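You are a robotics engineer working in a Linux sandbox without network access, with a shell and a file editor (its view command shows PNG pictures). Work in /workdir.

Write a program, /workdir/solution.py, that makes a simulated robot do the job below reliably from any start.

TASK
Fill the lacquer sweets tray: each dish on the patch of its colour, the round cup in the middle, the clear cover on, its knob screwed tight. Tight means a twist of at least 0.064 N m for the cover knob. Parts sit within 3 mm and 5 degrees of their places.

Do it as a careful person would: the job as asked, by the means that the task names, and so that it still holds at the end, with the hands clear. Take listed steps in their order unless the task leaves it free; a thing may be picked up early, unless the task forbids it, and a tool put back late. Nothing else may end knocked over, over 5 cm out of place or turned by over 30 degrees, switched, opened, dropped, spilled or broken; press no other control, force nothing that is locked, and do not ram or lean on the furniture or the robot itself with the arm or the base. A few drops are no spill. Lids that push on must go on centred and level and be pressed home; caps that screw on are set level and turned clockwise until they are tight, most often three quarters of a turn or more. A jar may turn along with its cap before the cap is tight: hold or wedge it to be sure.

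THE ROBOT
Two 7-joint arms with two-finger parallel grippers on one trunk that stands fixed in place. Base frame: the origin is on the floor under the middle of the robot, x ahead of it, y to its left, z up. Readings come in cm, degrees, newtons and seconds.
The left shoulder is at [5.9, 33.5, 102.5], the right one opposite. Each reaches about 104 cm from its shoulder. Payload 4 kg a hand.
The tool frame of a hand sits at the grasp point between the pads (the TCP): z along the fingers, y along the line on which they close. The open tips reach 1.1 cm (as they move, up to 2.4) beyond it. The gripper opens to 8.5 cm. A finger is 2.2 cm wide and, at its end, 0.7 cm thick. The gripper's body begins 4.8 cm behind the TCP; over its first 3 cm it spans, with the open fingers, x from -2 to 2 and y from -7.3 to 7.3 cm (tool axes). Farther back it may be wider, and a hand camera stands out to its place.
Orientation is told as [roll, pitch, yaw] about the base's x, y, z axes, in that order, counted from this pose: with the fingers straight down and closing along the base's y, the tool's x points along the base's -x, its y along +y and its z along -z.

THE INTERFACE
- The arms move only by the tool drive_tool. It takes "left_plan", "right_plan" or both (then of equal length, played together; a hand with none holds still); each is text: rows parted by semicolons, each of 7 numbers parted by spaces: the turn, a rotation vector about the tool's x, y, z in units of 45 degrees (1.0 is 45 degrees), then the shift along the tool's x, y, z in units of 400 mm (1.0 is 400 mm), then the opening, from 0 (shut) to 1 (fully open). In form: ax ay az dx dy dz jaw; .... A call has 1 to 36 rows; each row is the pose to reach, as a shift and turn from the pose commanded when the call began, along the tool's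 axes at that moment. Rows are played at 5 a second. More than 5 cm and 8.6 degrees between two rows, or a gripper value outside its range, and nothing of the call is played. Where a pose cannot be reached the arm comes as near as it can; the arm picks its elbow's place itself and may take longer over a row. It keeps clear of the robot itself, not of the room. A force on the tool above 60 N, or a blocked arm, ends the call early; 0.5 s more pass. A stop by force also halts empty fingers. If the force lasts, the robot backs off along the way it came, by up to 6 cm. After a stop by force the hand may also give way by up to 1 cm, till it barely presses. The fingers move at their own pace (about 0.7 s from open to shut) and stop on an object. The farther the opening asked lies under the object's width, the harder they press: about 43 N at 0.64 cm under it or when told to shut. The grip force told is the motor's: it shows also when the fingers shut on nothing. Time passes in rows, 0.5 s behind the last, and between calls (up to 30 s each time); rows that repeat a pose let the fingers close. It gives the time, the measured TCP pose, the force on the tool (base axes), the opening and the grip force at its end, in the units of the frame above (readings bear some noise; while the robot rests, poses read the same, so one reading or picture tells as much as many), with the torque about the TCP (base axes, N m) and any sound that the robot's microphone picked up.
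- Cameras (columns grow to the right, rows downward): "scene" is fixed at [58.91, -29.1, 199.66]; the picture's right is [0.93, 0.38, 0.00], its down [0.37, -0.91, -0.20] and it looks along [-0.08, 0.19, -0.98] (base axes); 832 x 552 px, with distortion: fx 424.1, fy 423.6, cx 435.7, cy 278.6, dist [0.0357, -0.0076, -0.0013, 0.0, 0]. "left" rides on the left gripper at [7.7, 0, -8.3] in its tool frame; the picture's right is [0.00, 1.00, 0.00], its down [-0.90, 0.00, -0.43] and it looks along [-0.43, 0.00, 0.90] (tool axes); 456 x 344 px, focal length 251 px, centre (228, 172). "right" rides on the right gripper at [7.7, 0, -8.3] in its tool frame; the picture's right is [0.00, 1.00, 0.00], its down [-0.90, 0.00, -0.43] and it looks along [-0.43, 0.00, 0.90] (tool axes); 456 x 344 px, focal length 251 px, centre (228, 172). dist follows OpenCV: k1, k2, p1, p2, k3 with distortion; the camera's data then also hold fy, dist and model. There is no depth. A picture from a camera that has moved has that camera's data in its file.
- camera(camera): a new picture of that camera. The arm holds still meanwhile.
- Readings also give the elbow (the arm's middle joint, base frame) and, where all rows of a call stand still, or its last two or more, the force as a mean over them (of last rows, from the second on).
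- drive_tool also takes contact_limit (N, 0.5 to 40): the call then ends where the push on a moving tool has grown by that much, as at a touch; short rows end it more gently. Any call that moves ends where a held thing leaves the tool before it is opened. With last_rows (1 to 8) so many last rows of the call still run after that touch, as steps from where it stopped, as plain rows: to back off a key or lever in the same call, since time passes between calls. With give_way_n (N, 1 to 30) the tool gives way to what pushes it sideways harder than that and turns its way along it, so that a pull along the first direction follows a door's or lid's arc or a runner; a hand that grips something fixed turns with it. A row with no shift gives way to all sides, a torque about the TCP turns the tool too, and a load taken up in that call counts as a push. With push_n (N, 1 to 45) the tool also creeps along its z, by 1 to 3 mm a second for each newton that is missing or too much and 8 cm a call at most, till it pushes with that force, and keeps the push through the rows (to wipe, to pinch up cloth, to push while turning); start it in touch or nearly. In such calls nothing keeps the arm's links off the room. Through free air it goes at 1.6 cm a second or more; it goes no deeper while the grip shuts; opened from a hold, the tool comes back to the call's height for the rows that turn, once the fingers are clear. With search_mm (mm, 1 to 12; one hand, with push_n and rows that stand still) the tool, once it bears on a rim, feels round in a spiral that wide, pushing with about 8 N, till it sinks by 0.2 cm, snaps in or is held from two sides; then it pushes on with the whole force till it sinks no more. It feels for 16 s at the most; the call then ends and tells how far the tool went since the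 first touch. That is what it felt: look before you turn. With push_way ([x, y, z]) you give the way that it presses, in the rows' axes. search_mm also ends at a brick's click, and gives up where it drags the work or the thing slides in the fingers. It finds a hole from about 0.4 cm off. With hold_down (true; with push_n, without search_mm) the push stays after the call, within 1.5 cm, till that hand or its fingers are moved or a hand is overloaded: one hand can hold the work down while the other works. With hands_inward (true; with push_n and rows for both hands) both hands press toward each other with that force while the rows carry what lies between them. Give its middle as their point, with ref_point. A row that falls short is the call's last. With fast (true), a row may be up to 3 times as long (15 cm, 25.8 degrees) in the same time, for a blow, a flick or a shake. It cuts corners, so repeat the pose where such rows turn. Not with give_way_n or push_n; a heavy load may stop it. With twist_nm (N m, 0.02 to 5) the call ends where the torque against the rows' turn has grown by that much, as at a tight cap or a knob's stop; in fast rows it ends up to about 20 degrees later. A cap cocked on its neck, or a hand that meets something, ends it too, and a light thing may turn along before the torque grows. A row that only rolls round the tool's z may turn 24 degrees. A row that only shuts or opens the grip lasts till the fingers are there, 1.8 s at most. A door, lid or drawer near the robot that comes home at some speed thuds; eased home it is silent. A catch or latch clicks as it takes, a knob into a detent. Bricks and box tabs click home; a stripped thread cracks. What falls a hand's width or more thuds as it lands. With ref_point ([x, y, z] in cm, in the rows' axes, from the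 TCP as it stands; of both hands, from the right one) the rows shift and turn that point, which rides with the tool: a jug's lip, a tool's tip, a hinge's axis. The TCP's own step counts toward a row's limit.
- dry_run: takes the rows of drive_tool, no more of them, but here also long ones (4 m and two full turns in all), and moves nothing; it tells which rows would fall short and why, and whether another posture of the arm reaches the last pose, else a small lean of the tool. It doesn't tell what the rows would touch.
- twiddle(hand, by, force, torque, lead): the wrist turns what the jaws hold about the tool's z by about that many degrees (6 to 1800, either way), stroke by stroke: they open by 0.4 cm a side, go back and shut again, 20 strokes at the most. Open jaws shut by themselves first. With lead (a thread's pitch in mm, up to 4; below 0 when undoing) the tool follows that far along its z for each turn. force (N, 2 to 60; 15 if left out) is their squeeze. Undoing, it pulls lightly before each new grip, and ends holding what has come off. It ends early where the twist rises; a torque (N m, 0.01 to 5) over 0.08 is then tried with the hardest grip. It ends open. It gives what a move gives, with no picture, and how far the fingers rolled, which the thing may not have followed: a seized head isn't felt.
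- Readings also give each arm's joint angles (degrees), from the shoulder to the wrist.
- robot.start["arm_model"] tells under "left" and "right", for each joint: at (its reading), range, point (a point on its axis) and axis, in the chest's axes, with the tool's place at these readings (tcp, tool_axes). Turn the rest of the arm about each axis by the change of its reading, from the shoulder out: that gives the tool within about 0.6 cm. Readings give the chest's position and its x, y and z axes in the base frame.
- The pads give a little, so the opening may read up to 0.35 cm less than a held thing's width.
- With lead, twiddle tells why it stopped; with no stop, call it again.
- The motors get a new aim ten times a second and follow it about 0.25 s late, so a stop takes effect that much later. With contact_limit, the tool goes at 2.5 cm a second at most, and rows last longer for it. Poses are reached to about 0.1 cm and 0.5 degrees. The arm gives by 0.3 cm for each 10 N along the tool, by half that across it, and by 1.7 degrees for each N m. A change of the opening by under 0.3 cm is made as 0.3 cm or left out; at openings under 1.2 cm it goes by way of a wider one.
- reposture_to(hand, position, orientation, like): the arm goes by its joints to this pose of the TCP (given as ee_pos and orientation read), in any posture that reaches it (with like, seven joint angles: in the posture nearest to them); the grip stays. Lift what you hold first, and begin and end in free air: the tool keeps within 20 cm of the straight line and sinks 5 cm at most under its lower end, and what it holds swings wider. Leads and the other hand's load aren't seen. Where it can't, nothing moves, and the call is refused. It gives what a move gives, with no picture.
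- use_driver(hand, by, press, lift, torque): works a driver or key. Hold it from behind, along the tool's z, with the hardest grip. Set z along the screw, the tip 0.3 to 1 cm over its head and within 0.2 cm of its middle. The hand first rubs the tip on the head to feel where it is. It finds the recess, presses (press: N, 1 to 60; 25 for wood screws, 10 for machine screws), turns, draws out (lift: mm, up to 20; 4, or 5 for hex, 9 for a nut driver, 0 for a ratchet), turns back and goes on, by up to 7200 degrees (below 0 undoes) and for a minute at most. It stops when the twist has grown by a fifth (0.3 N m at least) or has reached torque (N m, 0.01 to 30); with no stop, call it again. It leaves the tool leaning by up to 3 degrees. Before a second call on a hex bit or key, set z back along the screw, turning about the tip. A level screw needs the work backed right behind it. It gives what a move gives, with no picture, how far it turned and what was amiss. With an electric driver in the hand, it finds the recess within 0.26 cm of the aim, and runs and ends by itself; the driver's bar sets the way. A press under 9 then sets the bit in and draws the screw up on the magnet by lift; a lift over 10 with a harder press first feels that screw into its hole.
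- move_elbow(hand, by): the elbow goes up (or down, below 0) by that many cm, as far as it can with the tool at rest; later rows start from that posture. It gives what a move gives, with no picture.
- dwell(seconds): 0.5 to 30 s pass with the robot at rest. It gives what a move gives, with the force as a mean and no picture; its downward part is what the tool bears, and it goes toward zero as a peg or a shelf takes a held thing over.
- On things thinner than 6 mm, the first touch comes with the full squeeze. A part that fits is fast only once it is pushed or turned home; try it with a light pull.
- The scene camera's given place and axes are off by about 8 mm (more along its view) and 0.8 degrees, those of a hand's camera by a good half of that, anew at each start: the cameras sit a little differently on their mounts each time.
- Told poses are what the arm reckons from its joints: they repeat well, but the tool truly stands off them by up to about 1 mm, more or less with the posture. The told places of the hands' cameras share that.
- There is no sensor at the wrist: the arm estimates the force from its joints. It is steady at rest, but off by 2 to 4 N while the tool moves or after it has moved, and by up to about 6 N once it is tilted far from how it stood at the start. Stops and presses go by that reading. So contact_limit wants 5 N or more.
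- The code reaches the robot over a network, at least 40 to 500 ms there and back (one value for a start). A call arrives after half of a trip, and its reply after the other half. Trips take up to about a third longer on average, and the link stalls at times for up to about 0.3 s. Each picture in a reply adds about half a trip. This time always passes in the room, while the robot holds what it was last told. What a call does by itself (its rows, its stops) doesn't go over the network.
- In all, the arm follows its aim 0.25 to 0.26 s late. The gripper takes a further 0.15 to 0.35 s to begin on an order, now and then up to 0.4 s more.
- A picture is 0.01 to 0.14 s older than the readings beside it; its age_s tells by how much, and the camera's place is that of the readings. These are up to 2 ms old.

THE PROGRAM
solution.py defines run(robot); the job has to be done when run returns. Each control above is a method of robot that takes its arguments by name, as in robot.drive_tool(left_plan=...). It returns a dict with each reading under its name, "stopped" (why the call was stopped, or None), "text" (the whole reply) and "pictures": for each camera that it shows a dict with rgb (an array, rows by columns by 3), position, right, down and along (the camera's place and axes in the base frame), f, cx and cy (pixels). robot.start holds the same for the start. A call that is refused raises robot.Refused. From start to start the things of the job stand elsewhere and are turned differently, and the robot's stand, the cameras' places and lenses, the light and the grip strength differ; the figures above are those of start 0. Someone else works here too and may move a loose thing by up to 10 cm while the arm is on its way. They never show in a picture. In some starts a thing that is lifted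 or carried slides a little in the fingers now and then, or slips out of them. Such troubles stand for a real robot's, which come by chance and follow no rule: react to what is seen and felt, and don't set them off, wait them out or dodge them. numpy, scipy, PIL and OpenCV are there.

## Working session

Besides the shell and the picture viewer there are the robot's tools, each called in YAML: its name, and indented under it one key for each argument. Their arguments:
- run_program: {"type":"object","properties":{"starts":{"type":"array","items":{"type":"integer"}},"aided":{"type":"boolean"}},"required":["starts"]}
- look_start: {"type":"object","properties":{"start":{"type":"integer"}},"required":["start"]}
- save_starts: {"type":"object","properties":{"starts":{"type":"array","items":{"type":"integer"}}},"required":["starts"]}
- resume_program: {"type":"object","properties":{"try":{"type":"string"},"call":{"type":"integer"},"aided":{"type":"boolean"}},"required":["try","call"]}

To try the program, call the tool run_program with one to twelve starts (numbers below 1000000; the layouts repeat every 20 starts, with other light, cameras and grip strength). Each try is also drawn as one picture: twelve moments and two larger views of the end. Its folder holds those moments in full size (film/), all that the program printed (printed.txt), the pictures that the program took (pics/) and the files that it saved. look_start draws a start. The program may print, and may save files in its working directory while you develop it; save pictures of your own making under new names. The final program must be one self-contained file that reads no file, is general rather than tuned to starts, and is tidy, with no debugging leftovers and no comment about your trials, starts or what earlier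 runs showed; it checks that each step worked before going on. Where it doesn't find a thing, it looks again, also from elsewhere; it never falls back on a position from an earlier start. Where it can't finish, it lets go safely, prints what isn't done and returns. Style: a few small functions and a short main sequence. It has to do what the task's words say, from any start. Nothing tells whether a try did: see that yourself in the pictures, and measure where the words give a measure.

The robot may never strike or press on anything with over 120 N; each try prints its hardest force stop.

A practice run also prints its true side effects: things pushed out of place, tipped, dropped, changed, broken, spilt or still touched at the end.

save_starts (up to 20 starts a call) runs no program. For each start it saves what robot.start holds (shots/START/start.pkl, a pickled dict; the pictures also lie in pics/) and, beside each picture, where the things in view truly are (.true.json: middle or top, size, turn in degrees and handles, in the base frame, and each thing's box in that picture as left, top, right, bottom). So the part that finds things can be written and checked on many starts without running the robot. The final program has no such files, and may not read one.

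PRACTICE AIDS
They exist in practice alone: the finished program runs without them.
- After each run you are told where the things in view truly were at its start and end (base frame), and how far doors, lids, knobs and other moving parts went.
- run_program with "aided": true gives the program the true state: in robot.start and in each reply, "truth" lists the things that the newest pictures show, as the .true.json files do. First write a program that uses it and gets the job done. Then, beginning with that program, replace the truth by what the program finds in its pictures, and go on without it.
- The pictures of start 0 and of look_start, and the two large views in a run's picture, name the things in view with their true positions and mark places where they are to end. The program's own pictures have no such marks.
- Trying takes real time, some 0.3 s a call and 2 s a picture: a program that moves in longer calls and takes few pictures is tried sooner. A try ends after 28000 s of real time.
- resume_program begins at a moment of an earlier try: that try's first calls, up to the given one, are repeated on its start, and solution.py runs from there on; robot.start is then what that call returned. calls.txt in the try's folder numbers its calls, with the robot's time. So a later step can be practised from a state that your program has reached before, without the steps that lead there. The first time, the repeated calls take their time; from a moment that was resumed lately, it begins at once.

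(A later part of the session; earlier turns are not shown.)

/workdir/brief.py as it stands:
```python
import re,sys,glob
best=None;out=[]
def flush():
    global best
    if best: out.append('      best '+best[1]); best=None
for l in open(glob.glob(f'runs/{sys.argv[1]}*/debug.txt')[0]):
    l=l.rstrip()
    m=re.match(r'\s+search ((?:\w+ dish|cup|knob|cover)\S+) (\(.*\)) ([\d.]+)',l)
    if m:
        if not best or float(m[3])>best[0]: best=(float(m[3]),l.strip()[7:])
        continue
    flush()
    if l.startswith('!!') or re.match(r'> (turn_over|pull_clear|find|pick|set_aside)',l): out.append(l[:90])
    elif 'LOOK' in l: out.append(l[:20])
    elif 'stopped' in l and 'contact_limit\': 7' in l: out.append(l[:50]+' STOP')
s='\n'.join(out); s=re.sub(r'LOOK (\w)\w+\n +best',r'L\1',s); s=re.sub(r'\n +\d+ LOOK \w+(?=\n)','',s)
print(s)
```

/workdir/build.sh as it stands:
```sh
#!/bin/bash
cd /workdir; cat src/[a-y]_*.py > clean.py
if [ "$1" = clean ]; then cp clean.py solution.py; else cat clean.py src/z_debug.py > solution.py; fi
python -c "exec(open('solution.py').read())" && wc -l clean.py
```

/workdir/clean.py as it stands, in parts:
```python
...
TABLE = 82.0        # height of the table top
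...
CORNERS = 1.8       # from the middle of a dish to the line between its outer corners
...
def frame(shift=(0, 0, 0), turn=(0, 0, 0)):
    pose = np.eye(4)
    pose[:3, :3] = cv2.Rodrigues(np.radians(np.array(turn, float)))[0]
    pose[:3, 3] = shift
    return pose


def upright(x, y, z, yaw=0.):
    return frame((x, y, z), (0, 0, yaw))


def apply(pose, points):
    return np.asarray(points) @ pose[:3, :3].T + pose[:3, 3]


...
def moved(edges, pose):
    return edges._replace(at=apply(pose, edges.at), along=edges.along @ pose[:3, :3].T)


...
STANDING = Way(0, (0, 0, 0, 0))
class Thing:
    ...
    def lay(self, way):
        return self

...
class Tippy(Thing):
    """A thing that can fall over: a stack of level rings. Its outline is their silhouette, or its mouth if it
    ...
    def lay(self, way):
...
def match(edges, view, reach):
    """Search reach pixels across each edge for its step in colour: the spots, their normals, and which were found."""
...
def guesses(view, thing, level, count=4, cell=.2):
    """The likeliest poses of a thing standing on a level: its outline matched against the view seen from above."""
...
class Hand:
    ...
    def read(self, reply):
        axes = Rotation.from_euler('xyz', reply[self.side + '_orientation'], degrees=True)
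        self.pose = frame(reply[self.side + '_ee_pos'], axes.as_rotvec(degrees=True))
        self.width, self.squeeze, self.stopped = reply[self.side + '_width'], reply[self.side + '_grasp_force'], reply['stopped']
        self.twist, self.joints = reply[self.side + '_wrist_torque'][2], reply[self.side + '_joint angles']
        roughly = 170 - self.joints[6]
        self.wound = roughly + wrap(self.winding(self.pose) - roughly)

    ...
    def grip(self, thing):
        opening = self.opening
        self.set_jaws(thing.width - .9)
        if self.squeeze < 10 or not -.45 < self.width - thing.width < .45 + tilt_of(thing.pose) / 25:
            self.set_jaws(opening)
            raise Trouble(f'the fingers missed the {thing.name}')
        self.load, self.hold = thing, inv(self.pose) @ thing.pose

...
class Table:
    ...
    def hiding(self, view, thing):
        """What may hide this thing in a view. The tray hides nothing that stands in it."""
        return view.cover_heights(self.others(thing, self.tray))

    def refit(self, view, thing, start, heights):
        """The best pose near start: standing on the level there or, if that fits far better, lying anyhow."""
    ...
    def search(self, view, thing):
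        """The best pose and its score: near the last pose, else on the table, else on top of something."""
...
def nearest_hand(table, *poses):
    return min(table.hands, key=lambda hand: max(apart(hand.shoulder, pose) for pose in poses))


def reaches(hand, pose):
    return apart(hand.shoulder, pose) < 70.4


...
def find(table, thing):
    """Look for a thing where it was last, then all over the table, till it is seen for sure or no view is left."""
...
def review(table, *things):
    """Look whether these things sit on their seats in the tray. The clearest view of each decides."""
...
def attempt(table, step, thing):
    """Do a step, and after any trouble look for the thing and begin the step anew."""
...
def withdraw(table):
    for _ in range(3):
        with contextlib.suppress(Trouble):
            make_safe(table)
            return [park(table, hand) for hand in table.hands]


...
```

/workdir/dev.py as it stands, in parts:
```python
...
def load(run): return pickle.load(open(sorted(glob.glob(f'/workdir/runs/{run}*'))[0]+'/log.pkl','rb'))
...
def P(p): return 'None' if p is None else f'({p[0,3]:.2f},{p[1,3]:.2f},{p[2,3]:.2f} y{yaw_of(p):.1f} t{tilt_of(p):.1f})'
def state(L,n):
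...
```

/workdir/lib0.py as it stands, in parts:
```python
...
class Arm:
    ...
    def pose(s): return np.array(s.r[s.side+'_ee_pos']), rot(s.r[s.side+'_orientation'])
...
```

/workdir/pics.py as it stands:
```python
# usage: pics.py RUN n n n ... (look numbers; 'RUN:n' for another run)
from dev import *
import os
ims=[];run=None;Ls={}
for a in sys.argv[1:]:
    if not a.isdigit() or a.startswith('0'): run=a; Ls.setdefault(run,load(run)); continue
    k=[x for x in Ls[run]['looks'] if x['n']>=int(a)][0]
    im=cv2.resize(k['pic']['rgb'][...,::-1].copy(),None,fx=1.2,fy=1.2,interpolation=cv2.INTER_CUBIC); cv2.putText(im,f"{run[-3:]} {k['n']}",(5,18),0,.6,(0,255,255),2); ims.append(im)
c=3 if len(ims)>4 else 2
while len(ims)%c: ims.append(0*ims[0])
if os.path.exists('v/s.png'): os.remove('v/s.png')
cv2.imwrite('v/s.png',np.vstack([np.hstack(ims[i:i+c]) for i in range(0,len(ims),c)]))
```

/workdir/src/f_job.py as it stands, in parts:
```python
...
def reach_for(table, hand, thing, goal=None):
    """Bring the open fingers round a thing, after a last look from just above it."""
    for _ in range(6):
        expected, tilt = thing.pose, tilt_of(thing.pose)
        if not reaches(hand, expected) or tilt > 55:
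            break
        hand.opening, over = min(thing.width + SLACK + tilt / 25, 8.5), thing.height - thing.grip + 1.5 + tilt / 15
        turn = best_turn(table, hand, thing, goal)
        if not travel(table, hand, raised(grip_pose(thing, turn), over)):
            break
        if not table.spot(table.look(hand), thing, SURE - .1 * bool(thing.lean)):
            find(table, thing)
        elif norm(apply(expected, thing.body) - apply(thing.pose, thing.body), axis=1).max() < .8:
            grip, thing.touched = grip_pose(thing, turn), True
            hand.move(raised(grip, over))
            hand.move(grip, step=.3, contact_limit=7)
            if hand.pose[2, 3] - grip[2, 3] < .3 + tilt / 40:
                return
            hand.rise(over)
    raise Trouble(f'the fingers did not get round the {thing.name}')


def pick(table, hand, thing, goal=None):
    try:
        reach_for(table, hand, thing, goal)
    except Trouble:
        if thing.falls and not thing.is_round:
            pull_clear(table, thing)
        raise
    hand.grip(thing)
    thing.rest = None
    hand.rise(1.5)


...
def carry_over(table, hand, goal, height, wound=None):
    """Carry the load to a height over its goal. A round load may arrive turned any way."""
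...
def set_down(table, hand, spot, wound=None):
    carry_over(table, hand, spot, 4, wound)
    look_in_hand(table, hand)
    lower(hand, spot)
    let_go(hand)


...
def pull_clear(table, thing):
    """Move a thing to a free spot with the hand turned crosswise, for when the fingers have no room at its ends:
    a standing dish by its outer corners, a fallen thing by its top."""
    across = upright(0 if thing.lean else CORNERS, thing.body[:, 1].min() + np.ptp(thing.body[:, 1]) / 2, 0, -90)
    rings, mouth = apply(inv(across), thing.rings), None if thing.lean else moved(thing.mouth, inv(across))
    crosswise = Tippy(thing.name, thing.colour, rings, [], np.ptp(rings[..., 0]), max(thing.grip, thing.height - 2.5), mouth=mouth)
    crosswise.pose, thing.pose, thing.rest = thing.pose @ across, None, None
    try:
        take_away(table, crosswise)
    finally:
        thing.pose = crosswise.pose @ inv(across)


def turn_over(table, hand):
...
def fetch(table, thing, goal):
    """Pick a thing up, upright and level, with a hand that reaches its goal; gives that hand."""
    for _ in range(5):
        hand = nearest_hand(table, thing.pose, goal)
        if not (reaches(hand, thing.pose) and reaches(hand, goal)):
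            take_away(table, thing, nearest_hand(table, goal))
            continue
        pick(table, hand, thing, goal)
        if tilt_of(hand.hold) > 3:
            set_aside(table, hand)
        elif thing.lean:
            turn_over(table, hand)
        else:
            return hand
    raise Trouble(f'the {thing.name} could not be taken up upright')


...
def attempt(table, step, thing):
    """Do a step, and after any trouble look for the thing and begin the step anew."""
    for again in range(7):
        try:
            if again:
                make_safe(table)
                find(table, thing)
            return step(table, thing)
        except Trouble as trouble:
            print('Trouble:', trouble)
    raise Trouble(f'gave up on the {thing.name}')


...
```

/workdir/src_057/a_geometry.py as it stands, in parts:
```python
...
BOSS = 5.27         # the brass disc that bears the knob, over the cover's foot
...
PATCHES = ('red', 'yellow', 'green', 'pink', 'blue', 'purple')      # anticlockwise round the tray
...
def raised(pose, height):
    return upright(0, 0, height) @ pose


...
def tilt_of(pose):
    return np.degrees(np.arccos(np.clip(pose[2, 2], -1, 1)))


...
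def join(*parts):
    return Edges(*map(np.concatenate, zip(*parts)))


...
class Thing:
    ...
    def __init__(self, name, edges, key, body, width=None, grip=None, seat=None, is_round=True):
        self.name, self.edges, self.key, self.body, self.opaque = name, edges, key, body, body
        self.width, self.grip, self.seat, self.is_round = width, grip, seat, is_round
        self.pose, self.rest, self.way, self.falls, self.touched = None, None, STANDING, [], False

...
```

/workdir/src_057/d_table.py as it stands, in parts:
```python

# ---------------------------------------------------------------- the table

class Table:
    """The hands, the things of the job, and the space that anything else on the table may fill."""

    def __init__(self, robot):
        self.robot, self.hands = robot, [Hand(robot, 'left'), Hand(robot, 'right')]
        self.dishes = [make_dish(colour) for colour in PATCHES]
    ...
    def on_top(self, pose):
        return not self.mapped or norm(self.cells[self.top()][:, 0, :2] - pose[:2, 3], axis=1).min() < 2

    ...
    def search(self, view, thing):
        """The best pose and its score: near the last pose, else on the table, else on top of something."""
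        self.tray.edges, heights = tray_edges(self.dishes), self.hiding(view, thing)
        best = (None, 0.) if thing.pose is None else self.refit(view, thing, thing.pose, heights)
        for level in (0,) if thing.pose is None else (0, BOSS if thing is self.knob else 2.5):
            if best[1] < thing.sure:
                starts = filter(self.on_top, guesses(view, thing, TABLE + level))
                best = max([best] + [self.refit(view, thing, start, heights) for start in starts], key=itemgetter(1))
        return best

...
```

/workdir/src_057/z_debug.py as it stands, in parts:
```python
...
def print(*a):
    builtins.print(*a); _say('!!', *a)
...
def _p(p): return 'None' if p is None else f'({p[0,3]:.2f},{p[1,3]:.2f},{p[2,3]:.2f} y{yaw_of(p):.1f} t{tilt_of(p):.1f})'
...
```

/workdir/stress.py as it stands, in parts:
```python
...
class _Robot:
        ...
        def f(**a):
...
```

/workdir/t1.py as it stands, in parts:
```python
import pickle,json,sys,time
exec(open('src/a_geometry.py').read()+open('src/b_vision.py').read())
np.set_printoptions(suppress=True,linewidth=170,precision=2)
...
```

View /workdir/v/s.png

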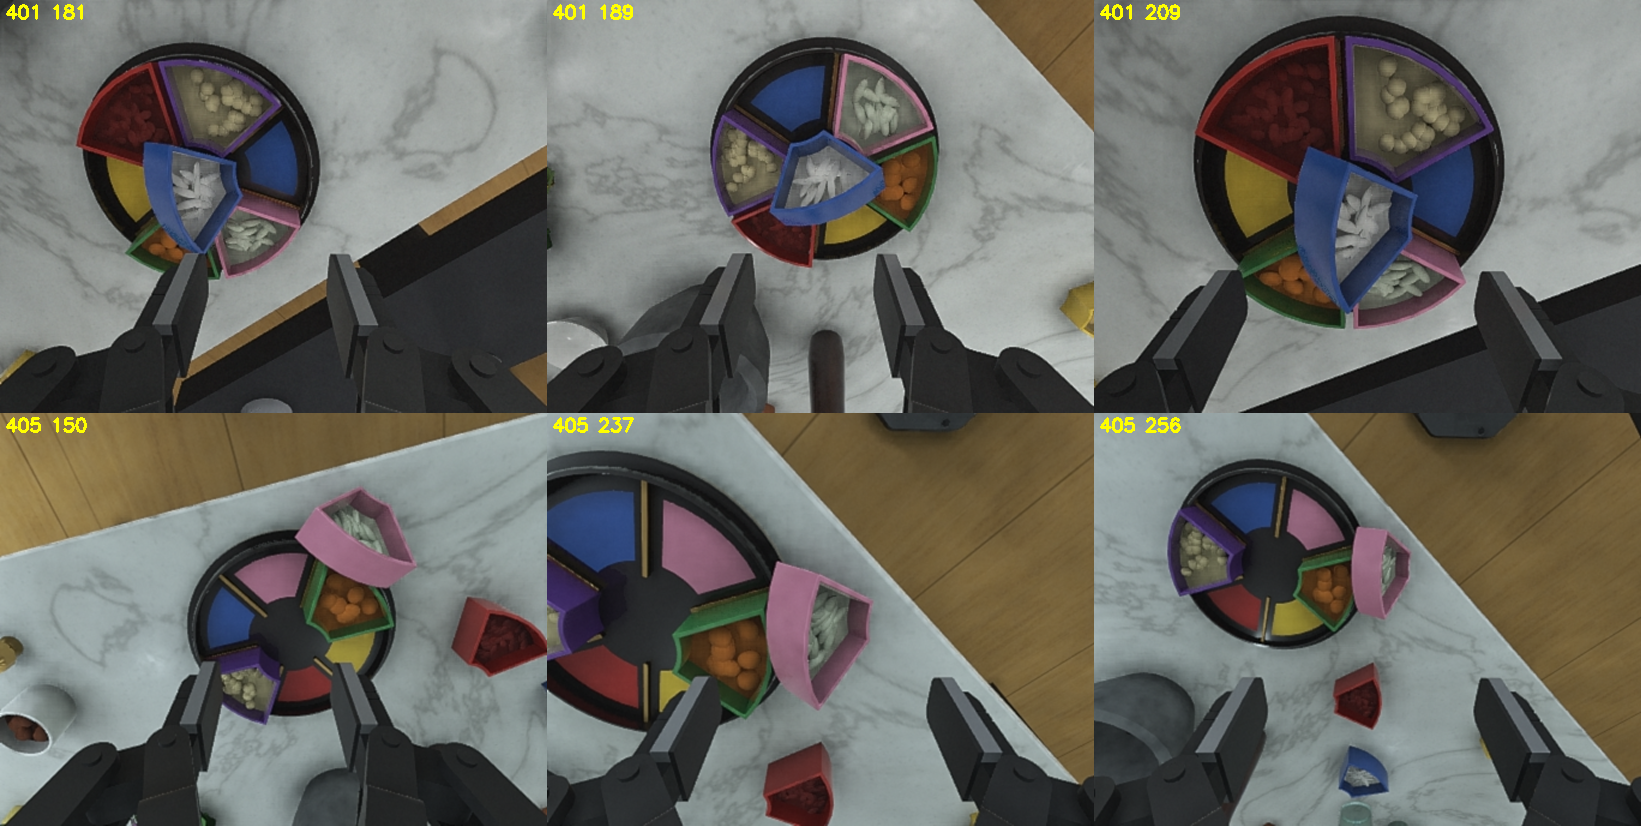

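```bash
cd /workdir; ./build.sh >/dev/null; cat > t_tilt.py <<'E'
from dev import *
import time
TIPS=[frame((0,0,3),t)@upright(0,0,-3) for t in ((35,0,0),(-35,0,0),(0,35,0),(0,-35,0))]
for run,i,ns in (('066_start401',4,(181,183,186,189,191)),('066_start405',3,(150,152,155,158,164,166,169,171,176,180,187,201,205,207,209,212,214,233))):
    L=load(run)
    for n in ns:
        t,v,k=state(L,n); d=t.dishes[i]; d.touched=True; d.lay(STANDING)
        if d.pose is None: continue
        d.pose=upright(*d.pose[:2,3],86,0)
        t0=time.time(); a=t.search(v,d); t1=time.time(); H=t.hiding(v,d)
        out=[]
        for level in (0,2.5):
            b=max([t.refit(v,d,s@tip,H) for s in guesses(v,d,TABLE+level) for tip in TIPS]+[(None,0)],key=itemgetter(1)); out.append(f'{P(b[0])} {b[1]:.2f}')
        print(run[-3:],n,P(a[0]),f'{a[1]:.2f}','|',*out,f'{t1-t0:.1f} {time.time()-t1:.1f}')
E
python t_tilt.py
```

```text
401 181 (46.16,5.94,86.22 y64.0 t11.5) 0.65 | (47.09,6.17,86.15 y59.8 t23.7) 0.71 (46.29,6.71,86.20 y65.0 t26.1) 0.56 0.4 0.7
401 183 (46.54,6.21,85.62 y57.8 t3.6) 0.60 | (46.02,7.57,84.03 y60.0 t46.4) 0.60 (47.14,6.70,86.49 y60.3 t17.8) 0.60 0.8 1.1
401 186 (45.63,5.85,82.80 y86.2 t0.0) 0.20 | (44.85,7.61,82.80 y32.8 t0.0) 0.17 (46.85,7.72,86.48 y-171.2 t51.4) 0.61 0.4 0.7
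401 189 (47.09,6.32,82.80 y48.4 t0.0) 0.49 | (46.89,7.32,85.18 y58.7 t49.7) 0.76 (46.66,7.41,85.40 y60.1 t48.3) 0.74 0.4 0.7
401 191 (46.54,7.39,85.63 y59.6 t48.8) 0.70 | (46.55,7.38,85.67 y59.7 t49.0) 0.72 (46.58,7.37,85.74 y59.7 t49.2) 0.67 0.3 0.6
405 150 (53.98,5.27,82.80 y-104.7 t0.0) 0.33 | (52.10,9.31,82.00 y-131.3 t0.0) 0.53 (48.07,8.50,86.47 y-39.2 t31.5) 0.57 0.4 0.7
405 152 (50.42,8.55,82.00 y117.4 t0.0) 0.44 | (51.32,8.94,82.00 y107.5 t0.0) 0.35 (48.05,8.49,86.74 y-41.0 t29.5) 0.58 0.8 1.0
405 155 (53.52,1.55,82.80 y170.7 t0.0) 0.24 | (53.45,0.75,82.80 y179.6 t0.0) 0.28 (48.83,6.52,82.00 y18.5 t0.0) 0.35 0.6 0.8
405 158 (49.71,8.52,82.00 y-36.8 t0.0) 0.28 | (50.22,7.18,83.41 y-41.1 t53.8) 0.62 (50.61,7.46,84.82 y-40.7 t55.4) 0.63 0.6 0.8
405 164 (49.20,7.85,83.99 y-43.8 t6.2) 0.60 | (50.48,7.35,84.73 y-41.6 t54.0) 0.63 (50.26,7.13,85.49 y-42.2 t55.8) 0.61 0.4 0.7
405 166 (48.80,8.06,84.55 y-43.8 t9.6) 0.55 | (51.87,9.11,82.00 y-135.6 t0.0) 0.63 (50.33,7.20,85.20 y-42.3 t55.7) 0.59 0.8 1.0
405 169 (50.56,8.42,82.00 y-36.5 t0.0) 0.39 | (51.57,7.45,83.57 y-37.1 t37.8) 0.63 (51.59,7.54,84.84 y-38.3 t43.6) 0.63 0.4 0.7
405 171 (50.31,8.38,82.00 y-39.5 t0.0) 0.21 | (50.25,7.46,83.79 y-44.0 t55.9) 0.83 (51.00,7.01,85.72 y-166.3 t57.5) 0.83 0.4 0.7
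405 176 (49.06,8.56,82.00 y-44.1 t0.0) 0.74 | (49.29,10.07,86.10 y-30.1 t27.2) 0.61 (49.05,8.56,82.00 y-44.1 t0.0) 0.74 0.8 1.1
405 180 (49.35,7.41,82.00 y35.3 t0.0) 0.35 | (49.45,7.31,82.00 y157.6 t0.0) 0.45 (48.07,8.03,84.85 y38.9 t46.1) 0.66 0.8 1.0
405 187 (47.25,8.76,82.00 y-145.3 t0.0) 0.03 | (48.85,5.60,83.03 y-53.4 t39.4) 0.70 (48.25,6.32,85.07 y-177.6 t38.5) 0.72 0.7 0.9
405 201 (51.98,8.71,82.31 y-20.4 t29.0) 0.80 | (51.67,8.25,82.88 y-20.4 t33.5) 0.78 (50.13,6.95,84.47 y-21.1 t35.4) 0.76 0.4 1.0
405 205 (49.52,5.91,82.00 y15.1 t0.0) 0.33 | (50.49,6.84,82.00 y-49.1 t0.0) 0.20 (50.51,7.31,84.54 y-41.2 t55.6) 0.81 0.3 0.6
405 207 (51.15,9.08,82.00 y-3.1 t0.0) 0.39 | (50.32,7.40,83.47 y81.5 t60.0) 0.72 (50.53,7.40,84.42 y-42.8 t55.4) 0.87 0.4 0.6
405 209 (49.14,7.49,82.00 y7.7 t0.0) 0.26 | (50.48,7.28,83.87 y83.5 t60.1) 0.69 (50.52,7.47,84.16 y-42.3 t55.4) 0.89 0.8 1.1
405 212 (49.75,8.52,82.00 y-13.3 t0.0) 0.26 | (49.00,7.39,82.00 y43.5 t0.0) 0.22 (50.66,7.27,84.94 y-42.2 t56.1) 0.91 0.6 0.8
405 214 (49.27,7.14,82.00 y-53.9 t0.0) 0.51 | (47.31,10.15,85.39 y-45.0 t42.3) 0.66 (50.31,7.19,87.42 y-42.8 t51.0) 0.60 0.6 0.9
405 233 (49.09,8.56,82.00 y-44.7 t0.0) 0.84 | (48.69,9.59,81.99 y-40.4 t22.1) 0.76 (49.09,8.56,82.00 y-44.7 t0.0) 0.84 0.4 1.1
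```

```bash
cd /workdir; cp -r src src_066; python - <<'E'
def sub(p,*pairs):
    s=open(p).read()
    for a,b in pairs:
        assert s.count(a)==1,(p,a,s.count(a)); s=s.replace(a,b)
    open(p,'w').write(s)
sub('src/a_geometry.py',
("""    falls: the other ways in which it can lie once it has been touched.\"\"\"""",
 """    falls: the other ways in which it can lie once it has been touched; eluded: the last grip on it failed.\"\"\""""),
("self.pose, self.rest, self.way, self.falls, self.touched = None, None, STANDING, [], False",
 "self.pose, self.rest, self.way, self.falls, self.touched, self.eluded = None, None, STANDING, [], False, False"))
sub('src/d_table.py',
('''        """The best pose and its score: near the last pose, else on the table, else on top of something."""
''','''        """The best pose and its score: near the last pose, else on the table, else on top of something, else leaning on it."""
'''),
('''        for level in (0,) if thing.pose is None else (0, BOSS if thing is self.knob else 2.5):
            if best[1] < thing.sure:
                starts = filter(self.on_top, guesses(view, thing, TABLE + level))
                best = max([best] + [self.refit(view, thing, start, heights) for start in starts], key=itemgetter(1))
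''','''        flat, tipped = [np.eye(4)], [raised(frame(turn=turn), 3) @ upright(0, 0, -3) for turn in 35 * np.r_[np.eye(3)[:2], -np.eye(3)[:2]]]
        may_lean = thing in self.dishes and thing.touched and not thing.lean
        ranges = [(0, flat), (BOSS if thing is self.knob else 2.5, flat), (2.5, tipped)]
        for level, tips in ranges[:1 if thing.pose is None else 2 + may_lean]:
            if best[1] < thing.sure:
                starts = [start @ tip for start in guesses(view, thing, TABLE + level) if self.on_top(start) for tip in tips]
                best = max([best] + [self.refit(view, thing, start, heights) for start in starts], key=itemgetter(1))
'''))
sub('src/f_job.py',
('''        if not reaches(hand, expected) or tilt > 55:
            break
''','''        steep = tilt > 55 if thing.is_round else abs(expected[2, 0]) > max(.45, abs(expected[2, 1]))
        if steep or not reaches(hand, expected):
            break
'''),
('''    try:
        reach_for(table, hand, thing, goal)
    except Trouble:
        if thing.falls and not thing.is_round:
            pull_clear(table, thing)
        raise
    hand.grip(thing)
    thing.rest = None
''','''    thing.eluded = True
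    reach_for(table, hand, thing, goal)
    hand.grip(thing)
    thing.rest, thing.eluded = None, False
'''),
('''    carry_over(table, hand, spot, 4, wound)
''','''    carry_over(table, hand, spot, 4 - min(hand.load.body @ hand.hold[2, :3]), wound)
'''),
('''for when the fingers have no room at its ends:
    a standing dish''','''for when it cannot be taken by its ends:
    a standing dish'''),
('''    crosswise.pose, thing.pose, thing.rest = thing.pose @ across, None, None
''','''    crosswise.pose, thing.pose, thing.rest, thing.touched, thing.eluded = thing.pose @ across, None, None, True, False
'''),
('''        thing.pose = crosswise.pose @ inv(across)
''','''        thing.pose = crosswise.pose @ inv(across)
    find(table, thing)
'''),
('''    for _ in range(5):
        hand = nearest_hand(table, thing.pose, goal)
''','''    if thing.eluded and not thing.is_round:
        pull_clear(table, thing)
    for _ in range(5):
        hand = nearest_hand(table, thing.pose, goal)
'''),
("for again in range(7):","for again in range(9):"))
E
./build.sh
cat > t_tilt2.py <<'E'
from dev import *
import re,time
from multiprocessing import Pool
def one(f):
    run=f.split('/')[1]; txt=open(f).read().split('\n'); L=None; out=[]; tot=0
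    for i,l in enumerate(txt):
        m=re.match(r'\s+(\d+) LOOK',l)
        if not m: continue
        rows=[]
        for x in txt[i+1:i+7]:
            q=re.match(r'\s+search (\w+) dish(\S+) (\(.*\)|None) ([\d.]+)',x)
            if q: rows.append(q)
            else: break
        if len(rows)<6 or len({q[1] for q in rows})>1 or float(rows[0][4])>=.75: continue
        L=L or load(run); t,v,k=state(L,int(m[1])); d=t.dishes[PATCHES.index(rows[0][1])]; d.touched=True
        if d.pose is None: continue
        old=max(rows,key=lambda q:float(q[4])); pose,score=t.search(v,d); tot+=1
        if score>float(old[4])+.005 and score>.45 and tilt_of(pose)>12: out.append(f'{run} {m[1]} {d.name} old{old[2]} {old[3]} {old[4]} new {P(pose)} {score:.2f}')
    return tot,out
fs=[f for f in sorted(glob.glob('runs/06[346]*/debug.txt')+glob.glob('runs/04[349]*/debug.txt')) if 'start405' not in f and 'start401' not in f]
with Pool(4) as p: R=p.map(one,fs,1)
print(sum(r[0] for r in R)); print('\n'.join(x for r in R for x in r[1]))
E
nproc; OMP_NUM_THREADS=1 python t_tilt2.py
```

```text
1189 clean.py
2
119
066_start406 237 pink dish old180 (70.39,17.23,82.80 y-96.8 t0.0) 0.45 new (68.58,18.07,84.77 y-49.1 t54.0) 0.71
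066_start406 289 pink dish old180 (70.36,17.15,82.80 y-95.9 t0.0) 0.46 new (68.75,17.93,84.81 y-47.7 t54.3) 0.67
```

```bash
cd /workdir; python - <<'E'
def sub(p,*pairs):
    s=open(p).read()
    for a,b in pairs:
        assert s.count(a)==1,(p,a,s.count(a)); s=s.replace(a,b)
    open(p,'w').write(s)
sub('src/d_table.py',
('''        flat, tipped = [np.eye(4)], [raised(frame(turn=turn), 3) @ upright(0, 0, -3) for turn in 35 * np.r_[np.eye(3)[:2], -np.eye(3)[:2]]]
''',''),
('''        ranges = [(0, flat), (BOSS if thing is self.knob else 2.5, flat), (2.5, tipped)]
        for level, tips in ranges[:1''','''        passes = (0, LEVEL), (BOSS if thing is self.knob else 2.5, LEVEL), (2.5, TIPPED)
        for level, tips in passes[:1'''),
('''---- the table

''','''---- the table

LEVEL = [np.eye(4)]     # how a fit may begin: level, or for a leaning dish, tipped about its mouth
TIPPED = [frame((0, 0, 3), turn) @ upright(0, 0, -3) for turn in ((35, 0, 0), (-35, 0, 0), (0, 35, 0), (0, -35, 0))]


'''))
E
cat > b20.py <<'E'
def body(table, robot):
    dish = table.dishes[DISH]; dish.touched = True
    find(table, dish); print('at', _p(dish.pose), dish.lean)
    attempt(table, bring, dish); print('brought')
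    print(review(table, *[d for d in table.dishes if d.rest is not None]))
    withdraw(table)
E
sed 's/DISH/4/' b20.py > b20x.py; python mkresume.py 066_start401 181 b20x.py
```

```text
1192 clean.py
```

resume_program:
  try: "066_start401"
  call: 180

```text
start 401: the program ran to its end; ended at 705 s after 162 calls; force stops 0; side effects: none; picture: runs/067_start401/film.png
truly, at the start (base frame, cm): lacquer sweets tray middle [46.0, 6.7, 83.0], turned -89.0 degrees; red sweets dish middle [48.4, 25.6, 83.5], turned -85.0 degrees; yellow sweets dish middle [40.8, 39.7, 83.5], turned 34.0 degrees; green sweets dish middle [50.5, -9.5, 83.5], turned -73.0 degrees; pink sweets dish middle [37.8, 24.5, 83.5], turned 91.0 degrees; blue sweets dish middle [60.7, 32.0, 83.5], turned 0.0 degrees; purple sweets dish middle [39.4, -12.5, 83.5], turned -105.0 degrees; round sweets cup middle [51.6, -20.2, 84.2], turned 159.0 degrees; clear tray cover middle [44.3, -36.8, 85.0], turned 10.0 degrees; cover knob middle [37.8, -20.8, 83.5], turned -152.0 degrees; juice glass middle [65.0, 42.0, 86.0], turned -82.0 degrees; pestle middle [63.0, 20.0, 90.0], turned -90.0 degrees; tea cup middle [63.0, 50.0, 84.1], turned -86.0 degrees; tea cup middle [63.0, 57.0, 84.1], turned -98.0 degrees; perilla bunch middle [67.2, -18.5, 83.6], turned -90.0 degrees; mint bunch middle [67.2, -12.0, 83.6], turned -90.0 degrees
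truly, at the end (base frame, cm): lacquer sweets tray middle [46.1, 6.7, 83.0], turned -89.0 degrees; red sweets dish middle [51.7, 6.8, 84.3], turned -88.0 degrees; yellow sweets dish middle [40.8, 39.7, 83.5], turned 34.0 degrees; green sweets dish middle [43.1, 11.6, 84.3], turned 31.0 degrees; pink sweets dish middle [40.3, 6.6, 84.3], turned 91.0 degrees; blue sweets dish middle [43.3, 1.7, 84.3], turned 151.0 degrees; purple sweets dish middle [49.1, 1.9, 84.3], turned -147.0 degrees; round sweets cup middle [51.6, -20.2, 84.2], turned 159.0 degrees; clear tray cover middle [44.3, -36.8, 85.0], turned 10.0 degrees; cover knob middle [37.8, -20.8, 83.5], turned -152.0 degrees; lime middle [63.0, -42.0, 84.0], turned -80.0 degrees; juice glass middle [65.0, 42.0, 86.0], turned -82.0 degrees; tea cup middle [63.0, 50.0, 84.1], turned -86.0 degrees; tea cup middle [63.0, 57.0, 84.1], turned -98.0 degrees; sponge middle [65.0, -33.0, 83.6]; pestle middle [63.0, 20.0, 90.0], turned -90.0 degrees
at (46.55,7.06,85.01 y63.2 t49.5) 0
Trouble: the fingers did not get round the blue dish
Trouble: the fingers did not get round the blue dish
Trouble: the fingers did not get round the blue dish
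brought
True
```

```bash
cd /workdir; python brief.py 067 | head -70; sed 's/DISH/3/' b20.py > b20x.py; python mkresume.py 066_start405 150 b20x.py
```

```text
> find  blue dish
  4 Ll blue dish0 (46.32,7.09,86.33 y65.3 t34.1) 0.62
  6 Ll blue dish0 (46.58,7.42,85.74 y60.3 t49.3) 0.63
  9 Ll blue dish0 (46.55,7.06,85.01 y63.2 t49.5) 0.86
!! at (46.55,7.06,85.01 y63.2 t49.5) 0
> pick  left blue dish
!! Trouble: the fingers did not get round the blue dish
> find  blue dish
  11 Ll blue dish0 (46.61,7.16,85.25 y63.3 t49.7) 0.85
> pull_clear  blue dish
> pick  left blue dish
  13 Ll blue dish0 (46.65,4.93,82.80 y129.1 t0.0) 0.28
> find  blue dish
  15 Ll blue dish0 (46.80,7.90,86.03 y-24.1 t49.3) 0.65
  17 Ll blue dish0 (46.96,8.16,86.32 y-26.5 t49.0) 0.87
  19 Ll blue dish0 (46.65,4.90,82.80 y130.2 t0.0) 0.31
> find  blue dish
  21 Ll blue dish0 (46.79,7.86,85.91 y-24.4 t49.4) 0.65
  23 Ll blue dish0 (46.98,8.20,86.48 y-27.0 t49.2) 0.85
  25 Ll blue dish0 (46.66,4.95,82.80 y129.4 t0.0) 0.33
> find  blue dish
  27 Ll blue dish0 (46.85,8.23,86.53 y-23.2 t50.0) 0.67
  29 Ll blue dish0 (47.00,8.18,86.46 y-26.9 t49.9) 0.82
  31 Ll blue dish0 (47.60,6.99,85.98 y-51.1 t58.7) 0.56
  33 Ll blue dish0 (46.47,6.27,82.80 y-1.4 t0.0) 0.20
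> find  blue dish
  35 Ll blue dish0 (46.47,6.22,82.80 y-1.2 t0.0) 0.20
  37 Ll blue dish0 (47.06,8.38,86.86 y-28.1 t49.4) 0.85
  39 Ll blue dish0 (46.63,4.94,82.80 y129.2 t0.0) 0.30
> find  blue dish
  41 Ll blue dish0 (46.90,8.10,86.42 y-26.4 t50.1) 0.69
  43 Ll blue dish0 (46.91,8.13,86.34 y-26.5 t49.4) 0.79
!! Trouble: the fingers did not get round the blue dish
> find  blue dish
  45 Ll blue dish0 (46.49,7.16,85.21 y61.9 t49.5) 0.78
> pick  left blue dish
!! Trouble: the fingers did not get round the blue dish
> find  blue dish
  47 Ll blue dish0 (46.50,7.19,85.31 y63.7 t49.6) 0.83
> pull_clear  blue dish
> pick  left blue dish
  49 Ll blue dish0 (46.68,5.02,82.80 y129.0 t0.0) 0.31
> find  blue dish
  51 Ll blue dish0 (46.87,7.98,86.14 y-25.9 t50.0) 0.73
  53 Ll blue dish0 (47.00,8.16,86.38 y-28.3 t49.4) 0.86
  55 Ll blue dish0 (46.61,6.39,84.52 y-35.7 t60.0) 0.56
  57 Ll blue dish0 (43.96,6.46,82.80 y161.4 t0.0) 0.30
> find  blue dish
  59 Ll blue dish0 (46.70,6.00,82.80 y3.8 t0.0) 0.28
  61 Ll blue dish0 (46.43,4.48,82.80 y-38.0 t0.0) 0.39
  64 Ll blue dish0 (46.09,8.07,86.03 y-27.8 t2.2) 0.58
  66 Ll blue dish0 (47.47,7.66,85.52 y-32.6 t3.0) 0.60
  71 Lr blue dish0 (48.98,8.18,83.77 y-41.2 t17.6) 0.62
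  73 Lr blue dish0 (48.47,7.63,82.80 y-40.7 t0.0) 0.54
  76 Lr blue dish0 (46.55,4.91,82.80 y129.5 t0.0) 0.26
  78 Lr blue dish0 (44.45,6.47,82.80 y-33.1 t0.0) 0.37
  83 Ll blue dish0 (46.65,7.83,82.80 y-22.2 t0.0) 0.16
  85 Ll blue dish0 (48.98,8.18,82.80 y-41.2 t0.0) 0.00
  87 Ll blue dish0 (46.10,6.23,82.80 y-16.1 t0.0) 0.22
  89 Ll blue dish0 (48.98,8.18,82.80 y-41.2 t0.0) 0.00
  92 Ll blue dish0 (48.98,8.18,82.80 y-41.2 t0.0) 0.00
  94 Ll blue dish0 (48.57,7.02,84.45 y-53.5 t19.4) 0.65
  97 Lr blue dish0 (45.31,4.71,82.80 y-31.0 t0.0) 0.24
  99 Lr blue dish0 (48.57,7.02,82.80 y-53.5 t0.0) 0.00
  101 Lr blue dish0 (45.65,-0.11,82.80 y7.8 t0.0) 0.11
  103 Lr blue dish0 (48.57,7.02,82.80 y-53.5 t0.0) 0.00
  106 Lr blue dish0 (48.57,7.02,82.80 y-53.5 t0.0) 0.00
  108 Lr blue dish0 (49.30,9.13,82.80 y-36.9 t0.0) 0.71
  113 Ll blue dish0 (47.78,7.52,84.04 y-36.6 t2.2) 0.76
  115 Ll blue dish0 (48.94,8.25,82.80 y-34.6 t0.0) 0.51
1192 clean.py
```

resume_program:
  try: "066_start405"
  call: 149

```text
start 405: the program ran to its end; ended at 484 s after 80 calls; force stops 0; side effects: none; picture: runs/068_start405/film.png
truly, at the start (base frame, cm): lacquer sweets tray middle [57.9, 1.5, 83.0], turned -88.0 degrees; red sweets dish middle [62.3, 19.5, 83.5], turned 46.0 degrees; yellow sweets dish middle [53.4, 38.5, 83.5], turned 50.0 degrees; green sweets dish middle [69.6, -18.5, 83.5], turned -94.0 degrees; pink sweets dish middle [49.9, 18.3, 83.5], turned -5.0 degrees; blue sweets dish middle [72.0, 29.8, 83.5], turned 90.0 degrees; purple sweets dish middle [58.7, -16.4, 83.5], turned 159.0 degrees; round sweets cup middle [60.4, -25.7, 84.2], turned -73.0 degrees; clear tray cover middle [55.5, -42.8, 85.0], turned -159.0 degrees; cover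 knob middle [52.9, -25.4, 83.5], turned 178.0 degrees
truly, at the end (base frame, cm): lacquer sweets tray middle [57.9, 1.6, 83.0], turned -88.0 degrees; red sweets dish middle [62.3, 19.5, 83.5], turned 46.0 degrees; yellow sweets dish middle [53.4, 38.5, 83.5], turned 50.0 degrees; green sweets dish middle [55.0, 6.3, 84.3], turned 33.0 degrees; pink sweets dish middle [52.3, 1.4, 84.3], turned 92.0 degrees; blue sweets dish middle [72.0, 29.8, 83.5], turned 90.0 degrees; purple sweets dish middle [60.9, -3.3, 84.3], turned -148.0 degrees; round sweets cup middle [60.4, -25.7, 84.2], turned -73.0 degrees; clear tray cover middle [55.5, -42.8, 85.0], turned -159.0 degrees; cover knob middle [52.9, -25.4, 83.5], turned 178.0 degrees
at (50.45,7.64,83.85 y-43.0 t55.5) 0
Trouble: the fingers did not get round the pink dish
brought
True
```

```bash
cd /workdir; python brief.py 068 | head -70
```

```text
> find  pink dish
  2 Ll pink dish0 (48.17,8.53,86.32 y-38.2 t31.6) 0.57
  4 Ll pink dish0 (48.92,8.21,84.13 y-42.0 t11.7) 0.59
  7 Ll pink dish0 (50.45,7.64,83.85 y-43.0 t55.5) 0.87
!! at (50.45,7.64,83.85 y-43.0 t55.5) 0
> pick  left pink dish
!! Trouble: the fingers did not get round the pink dish
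> find  pink dish
  9 Ll pink dish0 (50.18,7.91,83.09 y-43.4 t55.6) 0.85
> pull_clear  pink dish
> pick  left pink dish
  11 Ll pink dish0 (50.71,7.96,84.11 y-122.6 t55.9) 0.98
  13 Ll pink dish0 (48.14,7.60,82.00 y32.9 t0.0) 0.41
> find  pink dish
  15 Ll pink dish0 (50.71,7.49,82.00 y159.0 t0.0) 0.26
  17 Ll pink dish0 (51.25,8.02,82.00 y-95.8 t0.0) 0.28
  20 Ll pink dish0 (52.10,7.26,82.00 y-128.3 t0.0) 0.41
  23 Ll pink dish0 (51.36,6.95,85.17 y-131.4 t55.5) 0.62
  28 Lr pink dish0 (51.20,6.58,86.36 y-132.2 t55.8) 0.68
  30 Lr pink dish0 (51.15,6.48,86.84 y-131.7 t56.3) 0.64
  33 Lr pink dish0 (51.13,7.51,82.00 y-124.6 t0.0) 0.32
  35 Lr pink dish0 (50.09,7.84,82.68 y-129.2 t55.4) 0.81
  41 Ll pink dish0 (49.72,8.21,82.79 y-129.9 t55.5) 1.00
> set_aside  left
> find  pink dish
  57 Ll pink dish0 (50.63,24.24,82.00 y-41.5 t0.0) 1.00
> pick  left pink dish
  59 Ll pink dish0 (50.64,24.16,82.00 y-41.4 t0.0) 1.00
!! brought
!! True
```

```bash
cd /workdir; diff -r src_066 src | head -80; python pics.py 067 13 17 49 068 11 13 41; python brief.py 067 | sed -n '70,110p'
```

```text
diff -r src_066/a_geometry.py src/a_geometry.py
141c141
<     falls: the other ways in which it can lie once it has been touched."""
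---
>     falls: the other ways in which it can lie once it has been touched; eluded: the last grip on it failed."""
146c146
<         self.pose, self.rest, self.way, self.falls, self.touched = None, None, STANDING, [], False
---
>         self.pose, self.rest, self.way, self.falls, self.touched, self.eluded = None, None, STANDING, [], False, False
diff -r src_066/d_table.py src/d_table.py
4a5,8
> LEVEL = [np.eye(4)]     # how a fit may begin: level, or for a leaning dish, tipped about its mouth
> TIPPED = [frame((0, 0, 3), turn) @ upright(0, 0, -3) for turn in ((35, 0, 0), (-35, 0, 0), (0, 35, 0), (0, -35, 0))]
> 
> 
79c83
<         """The best pose and its score: near the last pose, else on the table, else on top of something."""
---
>         """The best pose and its score: near the last pose, else on the table, else on top of something, else leaning on it."""
82c86,88
<         for level in (0,) if thing.pose is None else (0, BOSS if thing is self.knob else 2.5):
---
>         may_lean = thing in self.dishes and thing.touched and not thing.lean
>         passes = (0, LEVEL), (BOSS if thing is self.knob else 2.5, LEVEL), (2.5, TIPPED)
>         for level, tips in passes[:1 if thing.pose is None else 2 + may_lean]:
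84c90
<                 starts = filter(self.on_top, guesses(view, thing, TABLE + level))
---
>                 starts = [start @ tip for start in guesses(view, thing, TABLE + level) if self.on_top(start) for tip in tips]
diff -r src_066/f_job.py src/f_job.py
28c28,29
<         if not reaches(hand, expected) or tilt > 55:
---
>         steep = tilt > 55 if thing.is_round else abs(expected[2, 0]) > max(.45, abs(expected[2, 1]))
>         if steep or not reaches(hand, expected):
47,52c48,49
<     try:
<         reach_for(table, hand, thing, goal)
<     except Trouble:
<         if thing.falls and not thing.is_round:
<             pull_clear(table, thing)
<         raise
---
>     thing.eluded = True
>     reach_for(table, hand, thing, goal)
54c51
<     thing.rest = None
---
>     thing.rest, thing.eluded = None, False
118c115
<     carry_over(table, hand, spot, 4, wound)
---
>     carry_over(table, hand, spot, 4 - min(hand.load.body @ hand.hold[2, :3]), wound)
136c133
<     """Move a thing to a free spot with the hand turned crosswise, for when the fingers have no room at its ends:
---
>     """Move a thing to a free spot with the hand turned crosswise, for when it cannot be taken by its ends:
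141c138
<     crosswise.pose, thing.pose, thing.rest = thing.pose @ across, None, None
---
>     crosswise.pose, thing.pose, thing.rest, thing.touched, thing.eluded = thing.pose @ across, None, None, True, False
145a143
>     find(table, thing)
177a176,177
>     if thing.eluded and not thing.is_round:
>         pull_clear(table, thing)
308c308
<     for again in range(7):
---
>     for again in range(9):
  115 Ll blue dish0 (48.94,8.25,82.80 y-34.6 t0.0) 0.51
> find  blue dish
  117 Ll blue dish0 (46.43,6.12,82.80 y-142.9 t0.0) 0.55
  119 Ll blue dish0 (46.69,7.28,82.80 y-33.7 t0.0) 0.52
  121 Ll blue dish0 (46.71,8.20,86.09 y-29.0 t35.5) 0.74
  123 Ll blue dish0 (46.95,8.09,86.42 y-27.3 t37.7) 0.81
  125 Ll blue dish0 (46.77,8.06,86.44 y-26.8 t38.0) 0.78
> set_aside  left
> find  blue dish
  140 Ll blue dish0 (49.65,22.06,82.00 y73.8 t0.0) 1.00
> pick  left blue dish
  142 Ll blue dish0 (49.71,22.09,82.00 y74.0 t0.0) 1.00
!! brought
!! True
```

View /workdir/v/s.png

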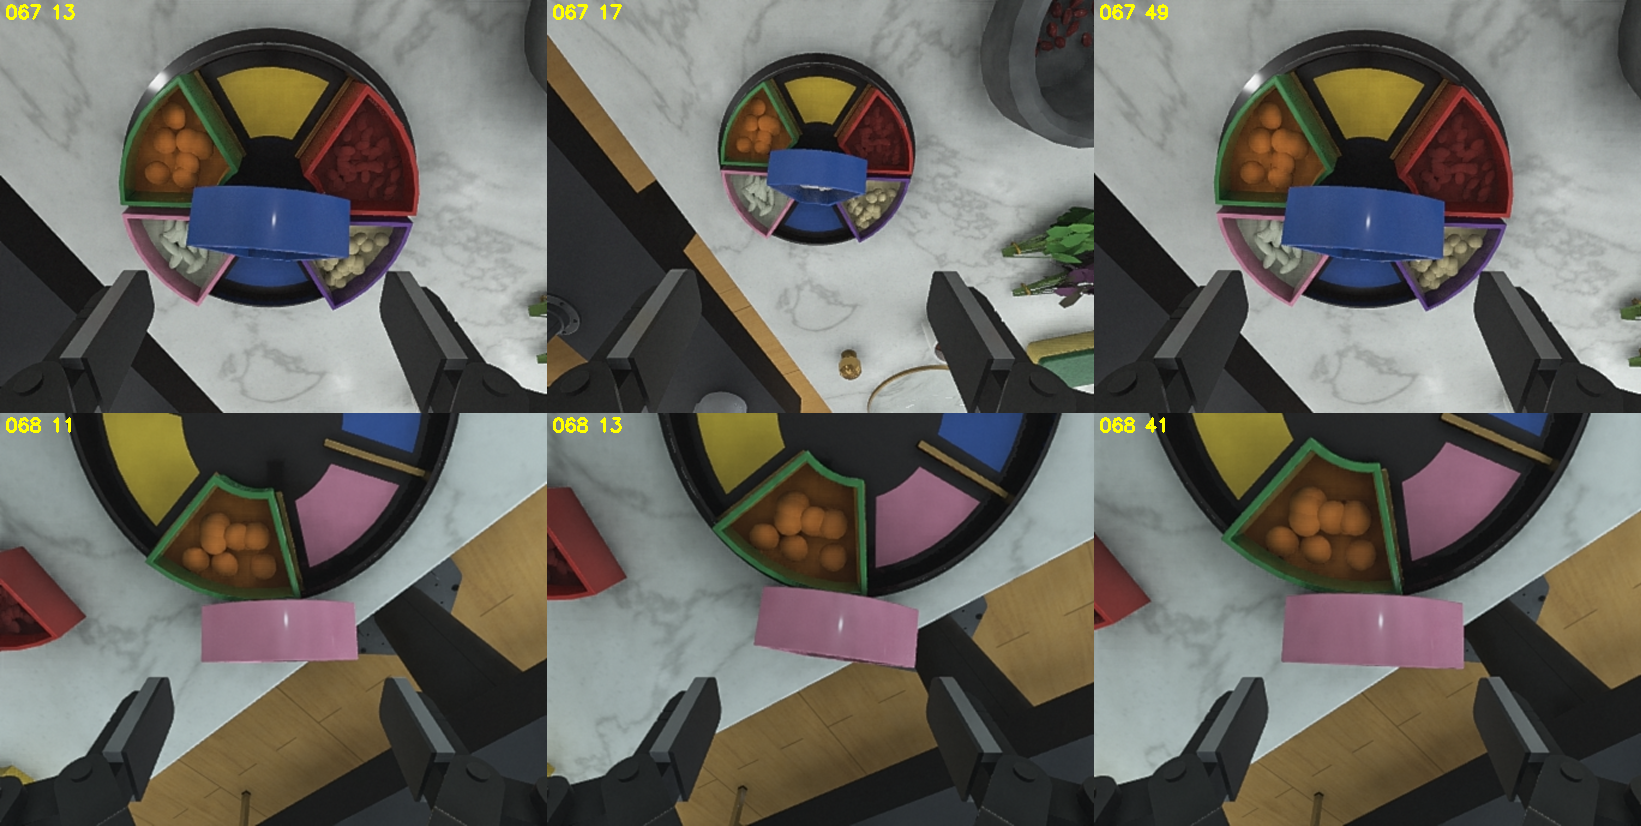

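```bash
cd /workdir; cat > t_sil.py <<'E'
from dev import *
for run,i,ns,pose in (('067',4,(13,15,17,19,25,49,51,59,61,64,66,71),None),('068',3,(11,13,15,17,20,23,28,35,41),None)):
    L=load(run)
    last=[x['poses'] for x in L['looks'] if x['n']<ns[0]][-1][PATCHES[i]+' dish']
    for n in ns:
        t,v,k=state(L,n); d=t.dishes[i]; d.pose=None
        across=upright(CORNERS,0,0,-90); rings=apply(inv(across),d.rings); out=[]
        for mouth in (moved(d.mouth,inv(across)),None):
            c=Tippy(d.name,d.colour,rings,[],8.1,1.6,mouth=mouth); c.pose=last@across
            p,s=t.search(v,c); out.append(f'{P(p)} {s:.2f}')
        print(run,n,P(last@across),'|',*out)
E
python t_sil.py
```

```text
067 13 (47.02,8.14,86.37 y-26.8 t49.5) | (46.65,4.93,82.80 y129.1 t0.0) 0.28 (47.17,8.32,86.99 y-31.8 t51.4) 0.82
067 15 (47.02,8.14,86.37 y-26.8 t49.5) | (46.82,7.93,86.10 y-24.5 t49.3) 0.65 (47.09,8.23,86.73 y-30.9 t47.5) 0.81
067 17 (47.02,8.14,86.37 y-26.8 t49.5) | (46.97,8.19,86.38 y-26.6 t49.2) 0.88 (47.17,8.37,86.92 y-33.5 t49.9) 0.80
067 19 (47.02,8.14,86.37 y-26.8 t49.5) | (46.65,4.90,82.80 y130.2 t0.0) 0.31 (47.13,8.37,86.95 y-31.4 t50.1) 0.82
067 25 (47.02,8.14,86.37 y-26.8 t49.5) | (46.64,10.04,88.98 y35.3 t57.8) 0.58 (47.17,8.35,87.00 y-30.4 t51.5) 0.83
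067 49 (47.02,8.14,86.37 y-26.8 t49.5) | (46.68,5.02,82.80 y129.0 t0.0) 0.31 (47.14,8.32,86.93 y-30.9 t49.9) 0.82
067 51 (47.02,8.14,86.37 y-26.8 t49.5) | (46.89,8.02,86.23 y-26.4 t50.2) 0.70 (47.08,8.25,86.74 y-30.4 t48.2) 0.81
067 59 (47.02,8.14,86.37 y-26.8 t49.5) | (46.96,8.19,86.54 y-28.4 t49.3) 0.83 (47.17,8.29,86.88 y-31.1 t48.7) 0.84
067 61 (47.02,8.14,86.37 y-26.8 t49.5) | (47.05,8.27,86.57 y-28.8 t48.7) 0.87 (47.22,6.66,82.80 y-40.3 t0.0) 0.36
067 64 (47.02,8.14,86.37 y-26.8 t49.5) | (46.09,8.07,86.03 y-27.8 t2.2) 0.58 (47.29,8.34,86.74 y-29.0 t54.0) 0.90
067 66 (47.02,8.14,86.37 y-26.8 t49.5) | (47.47,7.66,85.52 y-32.6 t3.0) 0.60 (47.15,8.48,86.58 y-33.6 t49.5) 0.67
067 71 (47.02,8.14,86.37 y-26.8 t49.5) | (46.60,6.26,82.80 y-144.5 t0.0) 0.46 (46.98,6.06,82.80 y-146.4 t0.0) 0.31
068 11 (51.18,6.93,85.33 y-133.0 t55.5) | (51.31,7.52,85.23 y-129.8 t56.0) 0.89 (51.38,6.86,85.60 y-127.0 t53.6) 0.61
068 13 (51.18,6.93,85.33 y-133.0 t55.5) | (49.17,4.55,85.82 y-124.8 t57.9) 0.64 (48.70,4.86,82.00 y170.4 t0.0) 0.38
068 15 (51.18,6.93,85.33 y-133.0 t55.5) | (51.18,6.61,85.97 y-130.0 t55.8) 0.81 (48.01,8.24,82.00 y55.4 t0.0) 0.42
068 17 (51.18,6.93,85.33 y-133.0 t55.5) | (50.97,6.61,85.46 y-135.0 t56.2) 0.89 (49.64,7.36,82.00 y142.2 t0.0) 0.36
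068 20 (51.18,6.93,85.33 y-133.0 t55.5) | (52.09,7.25,82.00 y-128.5 t0.0) 0.41 (51.04,6.81,82.00 y-128.5 t0.0) 0.42
068 23 (51.18,6.93,85.33 y-133.0 t55.5) | (51.21,6.64,86.23 y-131.9 t55.7) 0.69 (50.93,6.62,82.00 y-134.4 t0.0) 0.45
068 28 (51.18,6.93,85.33 y-133.0 t55.5) | (51.18,6.55,86.47 y-132.3 t55.9) 0.68 (51.03,6.75,82.00 y-130.7 t0.0) 0.45
068 35 (51.18,6.93,85.33 y-133.0 t55.5) | (50.07,7.82,82.68 y-128.9 t55.4) 0.81 (49.07,9.36,82.00 y47.9 t0.0) 0.44
068 41 (51.18,6.93,85.33 y-133.0 t55.5) | (50.71,6.89,85.14 y-132.0 t55.5) 1.00 (50.83,6.68,85.54 y-135.9 t59.1) 0.72
```

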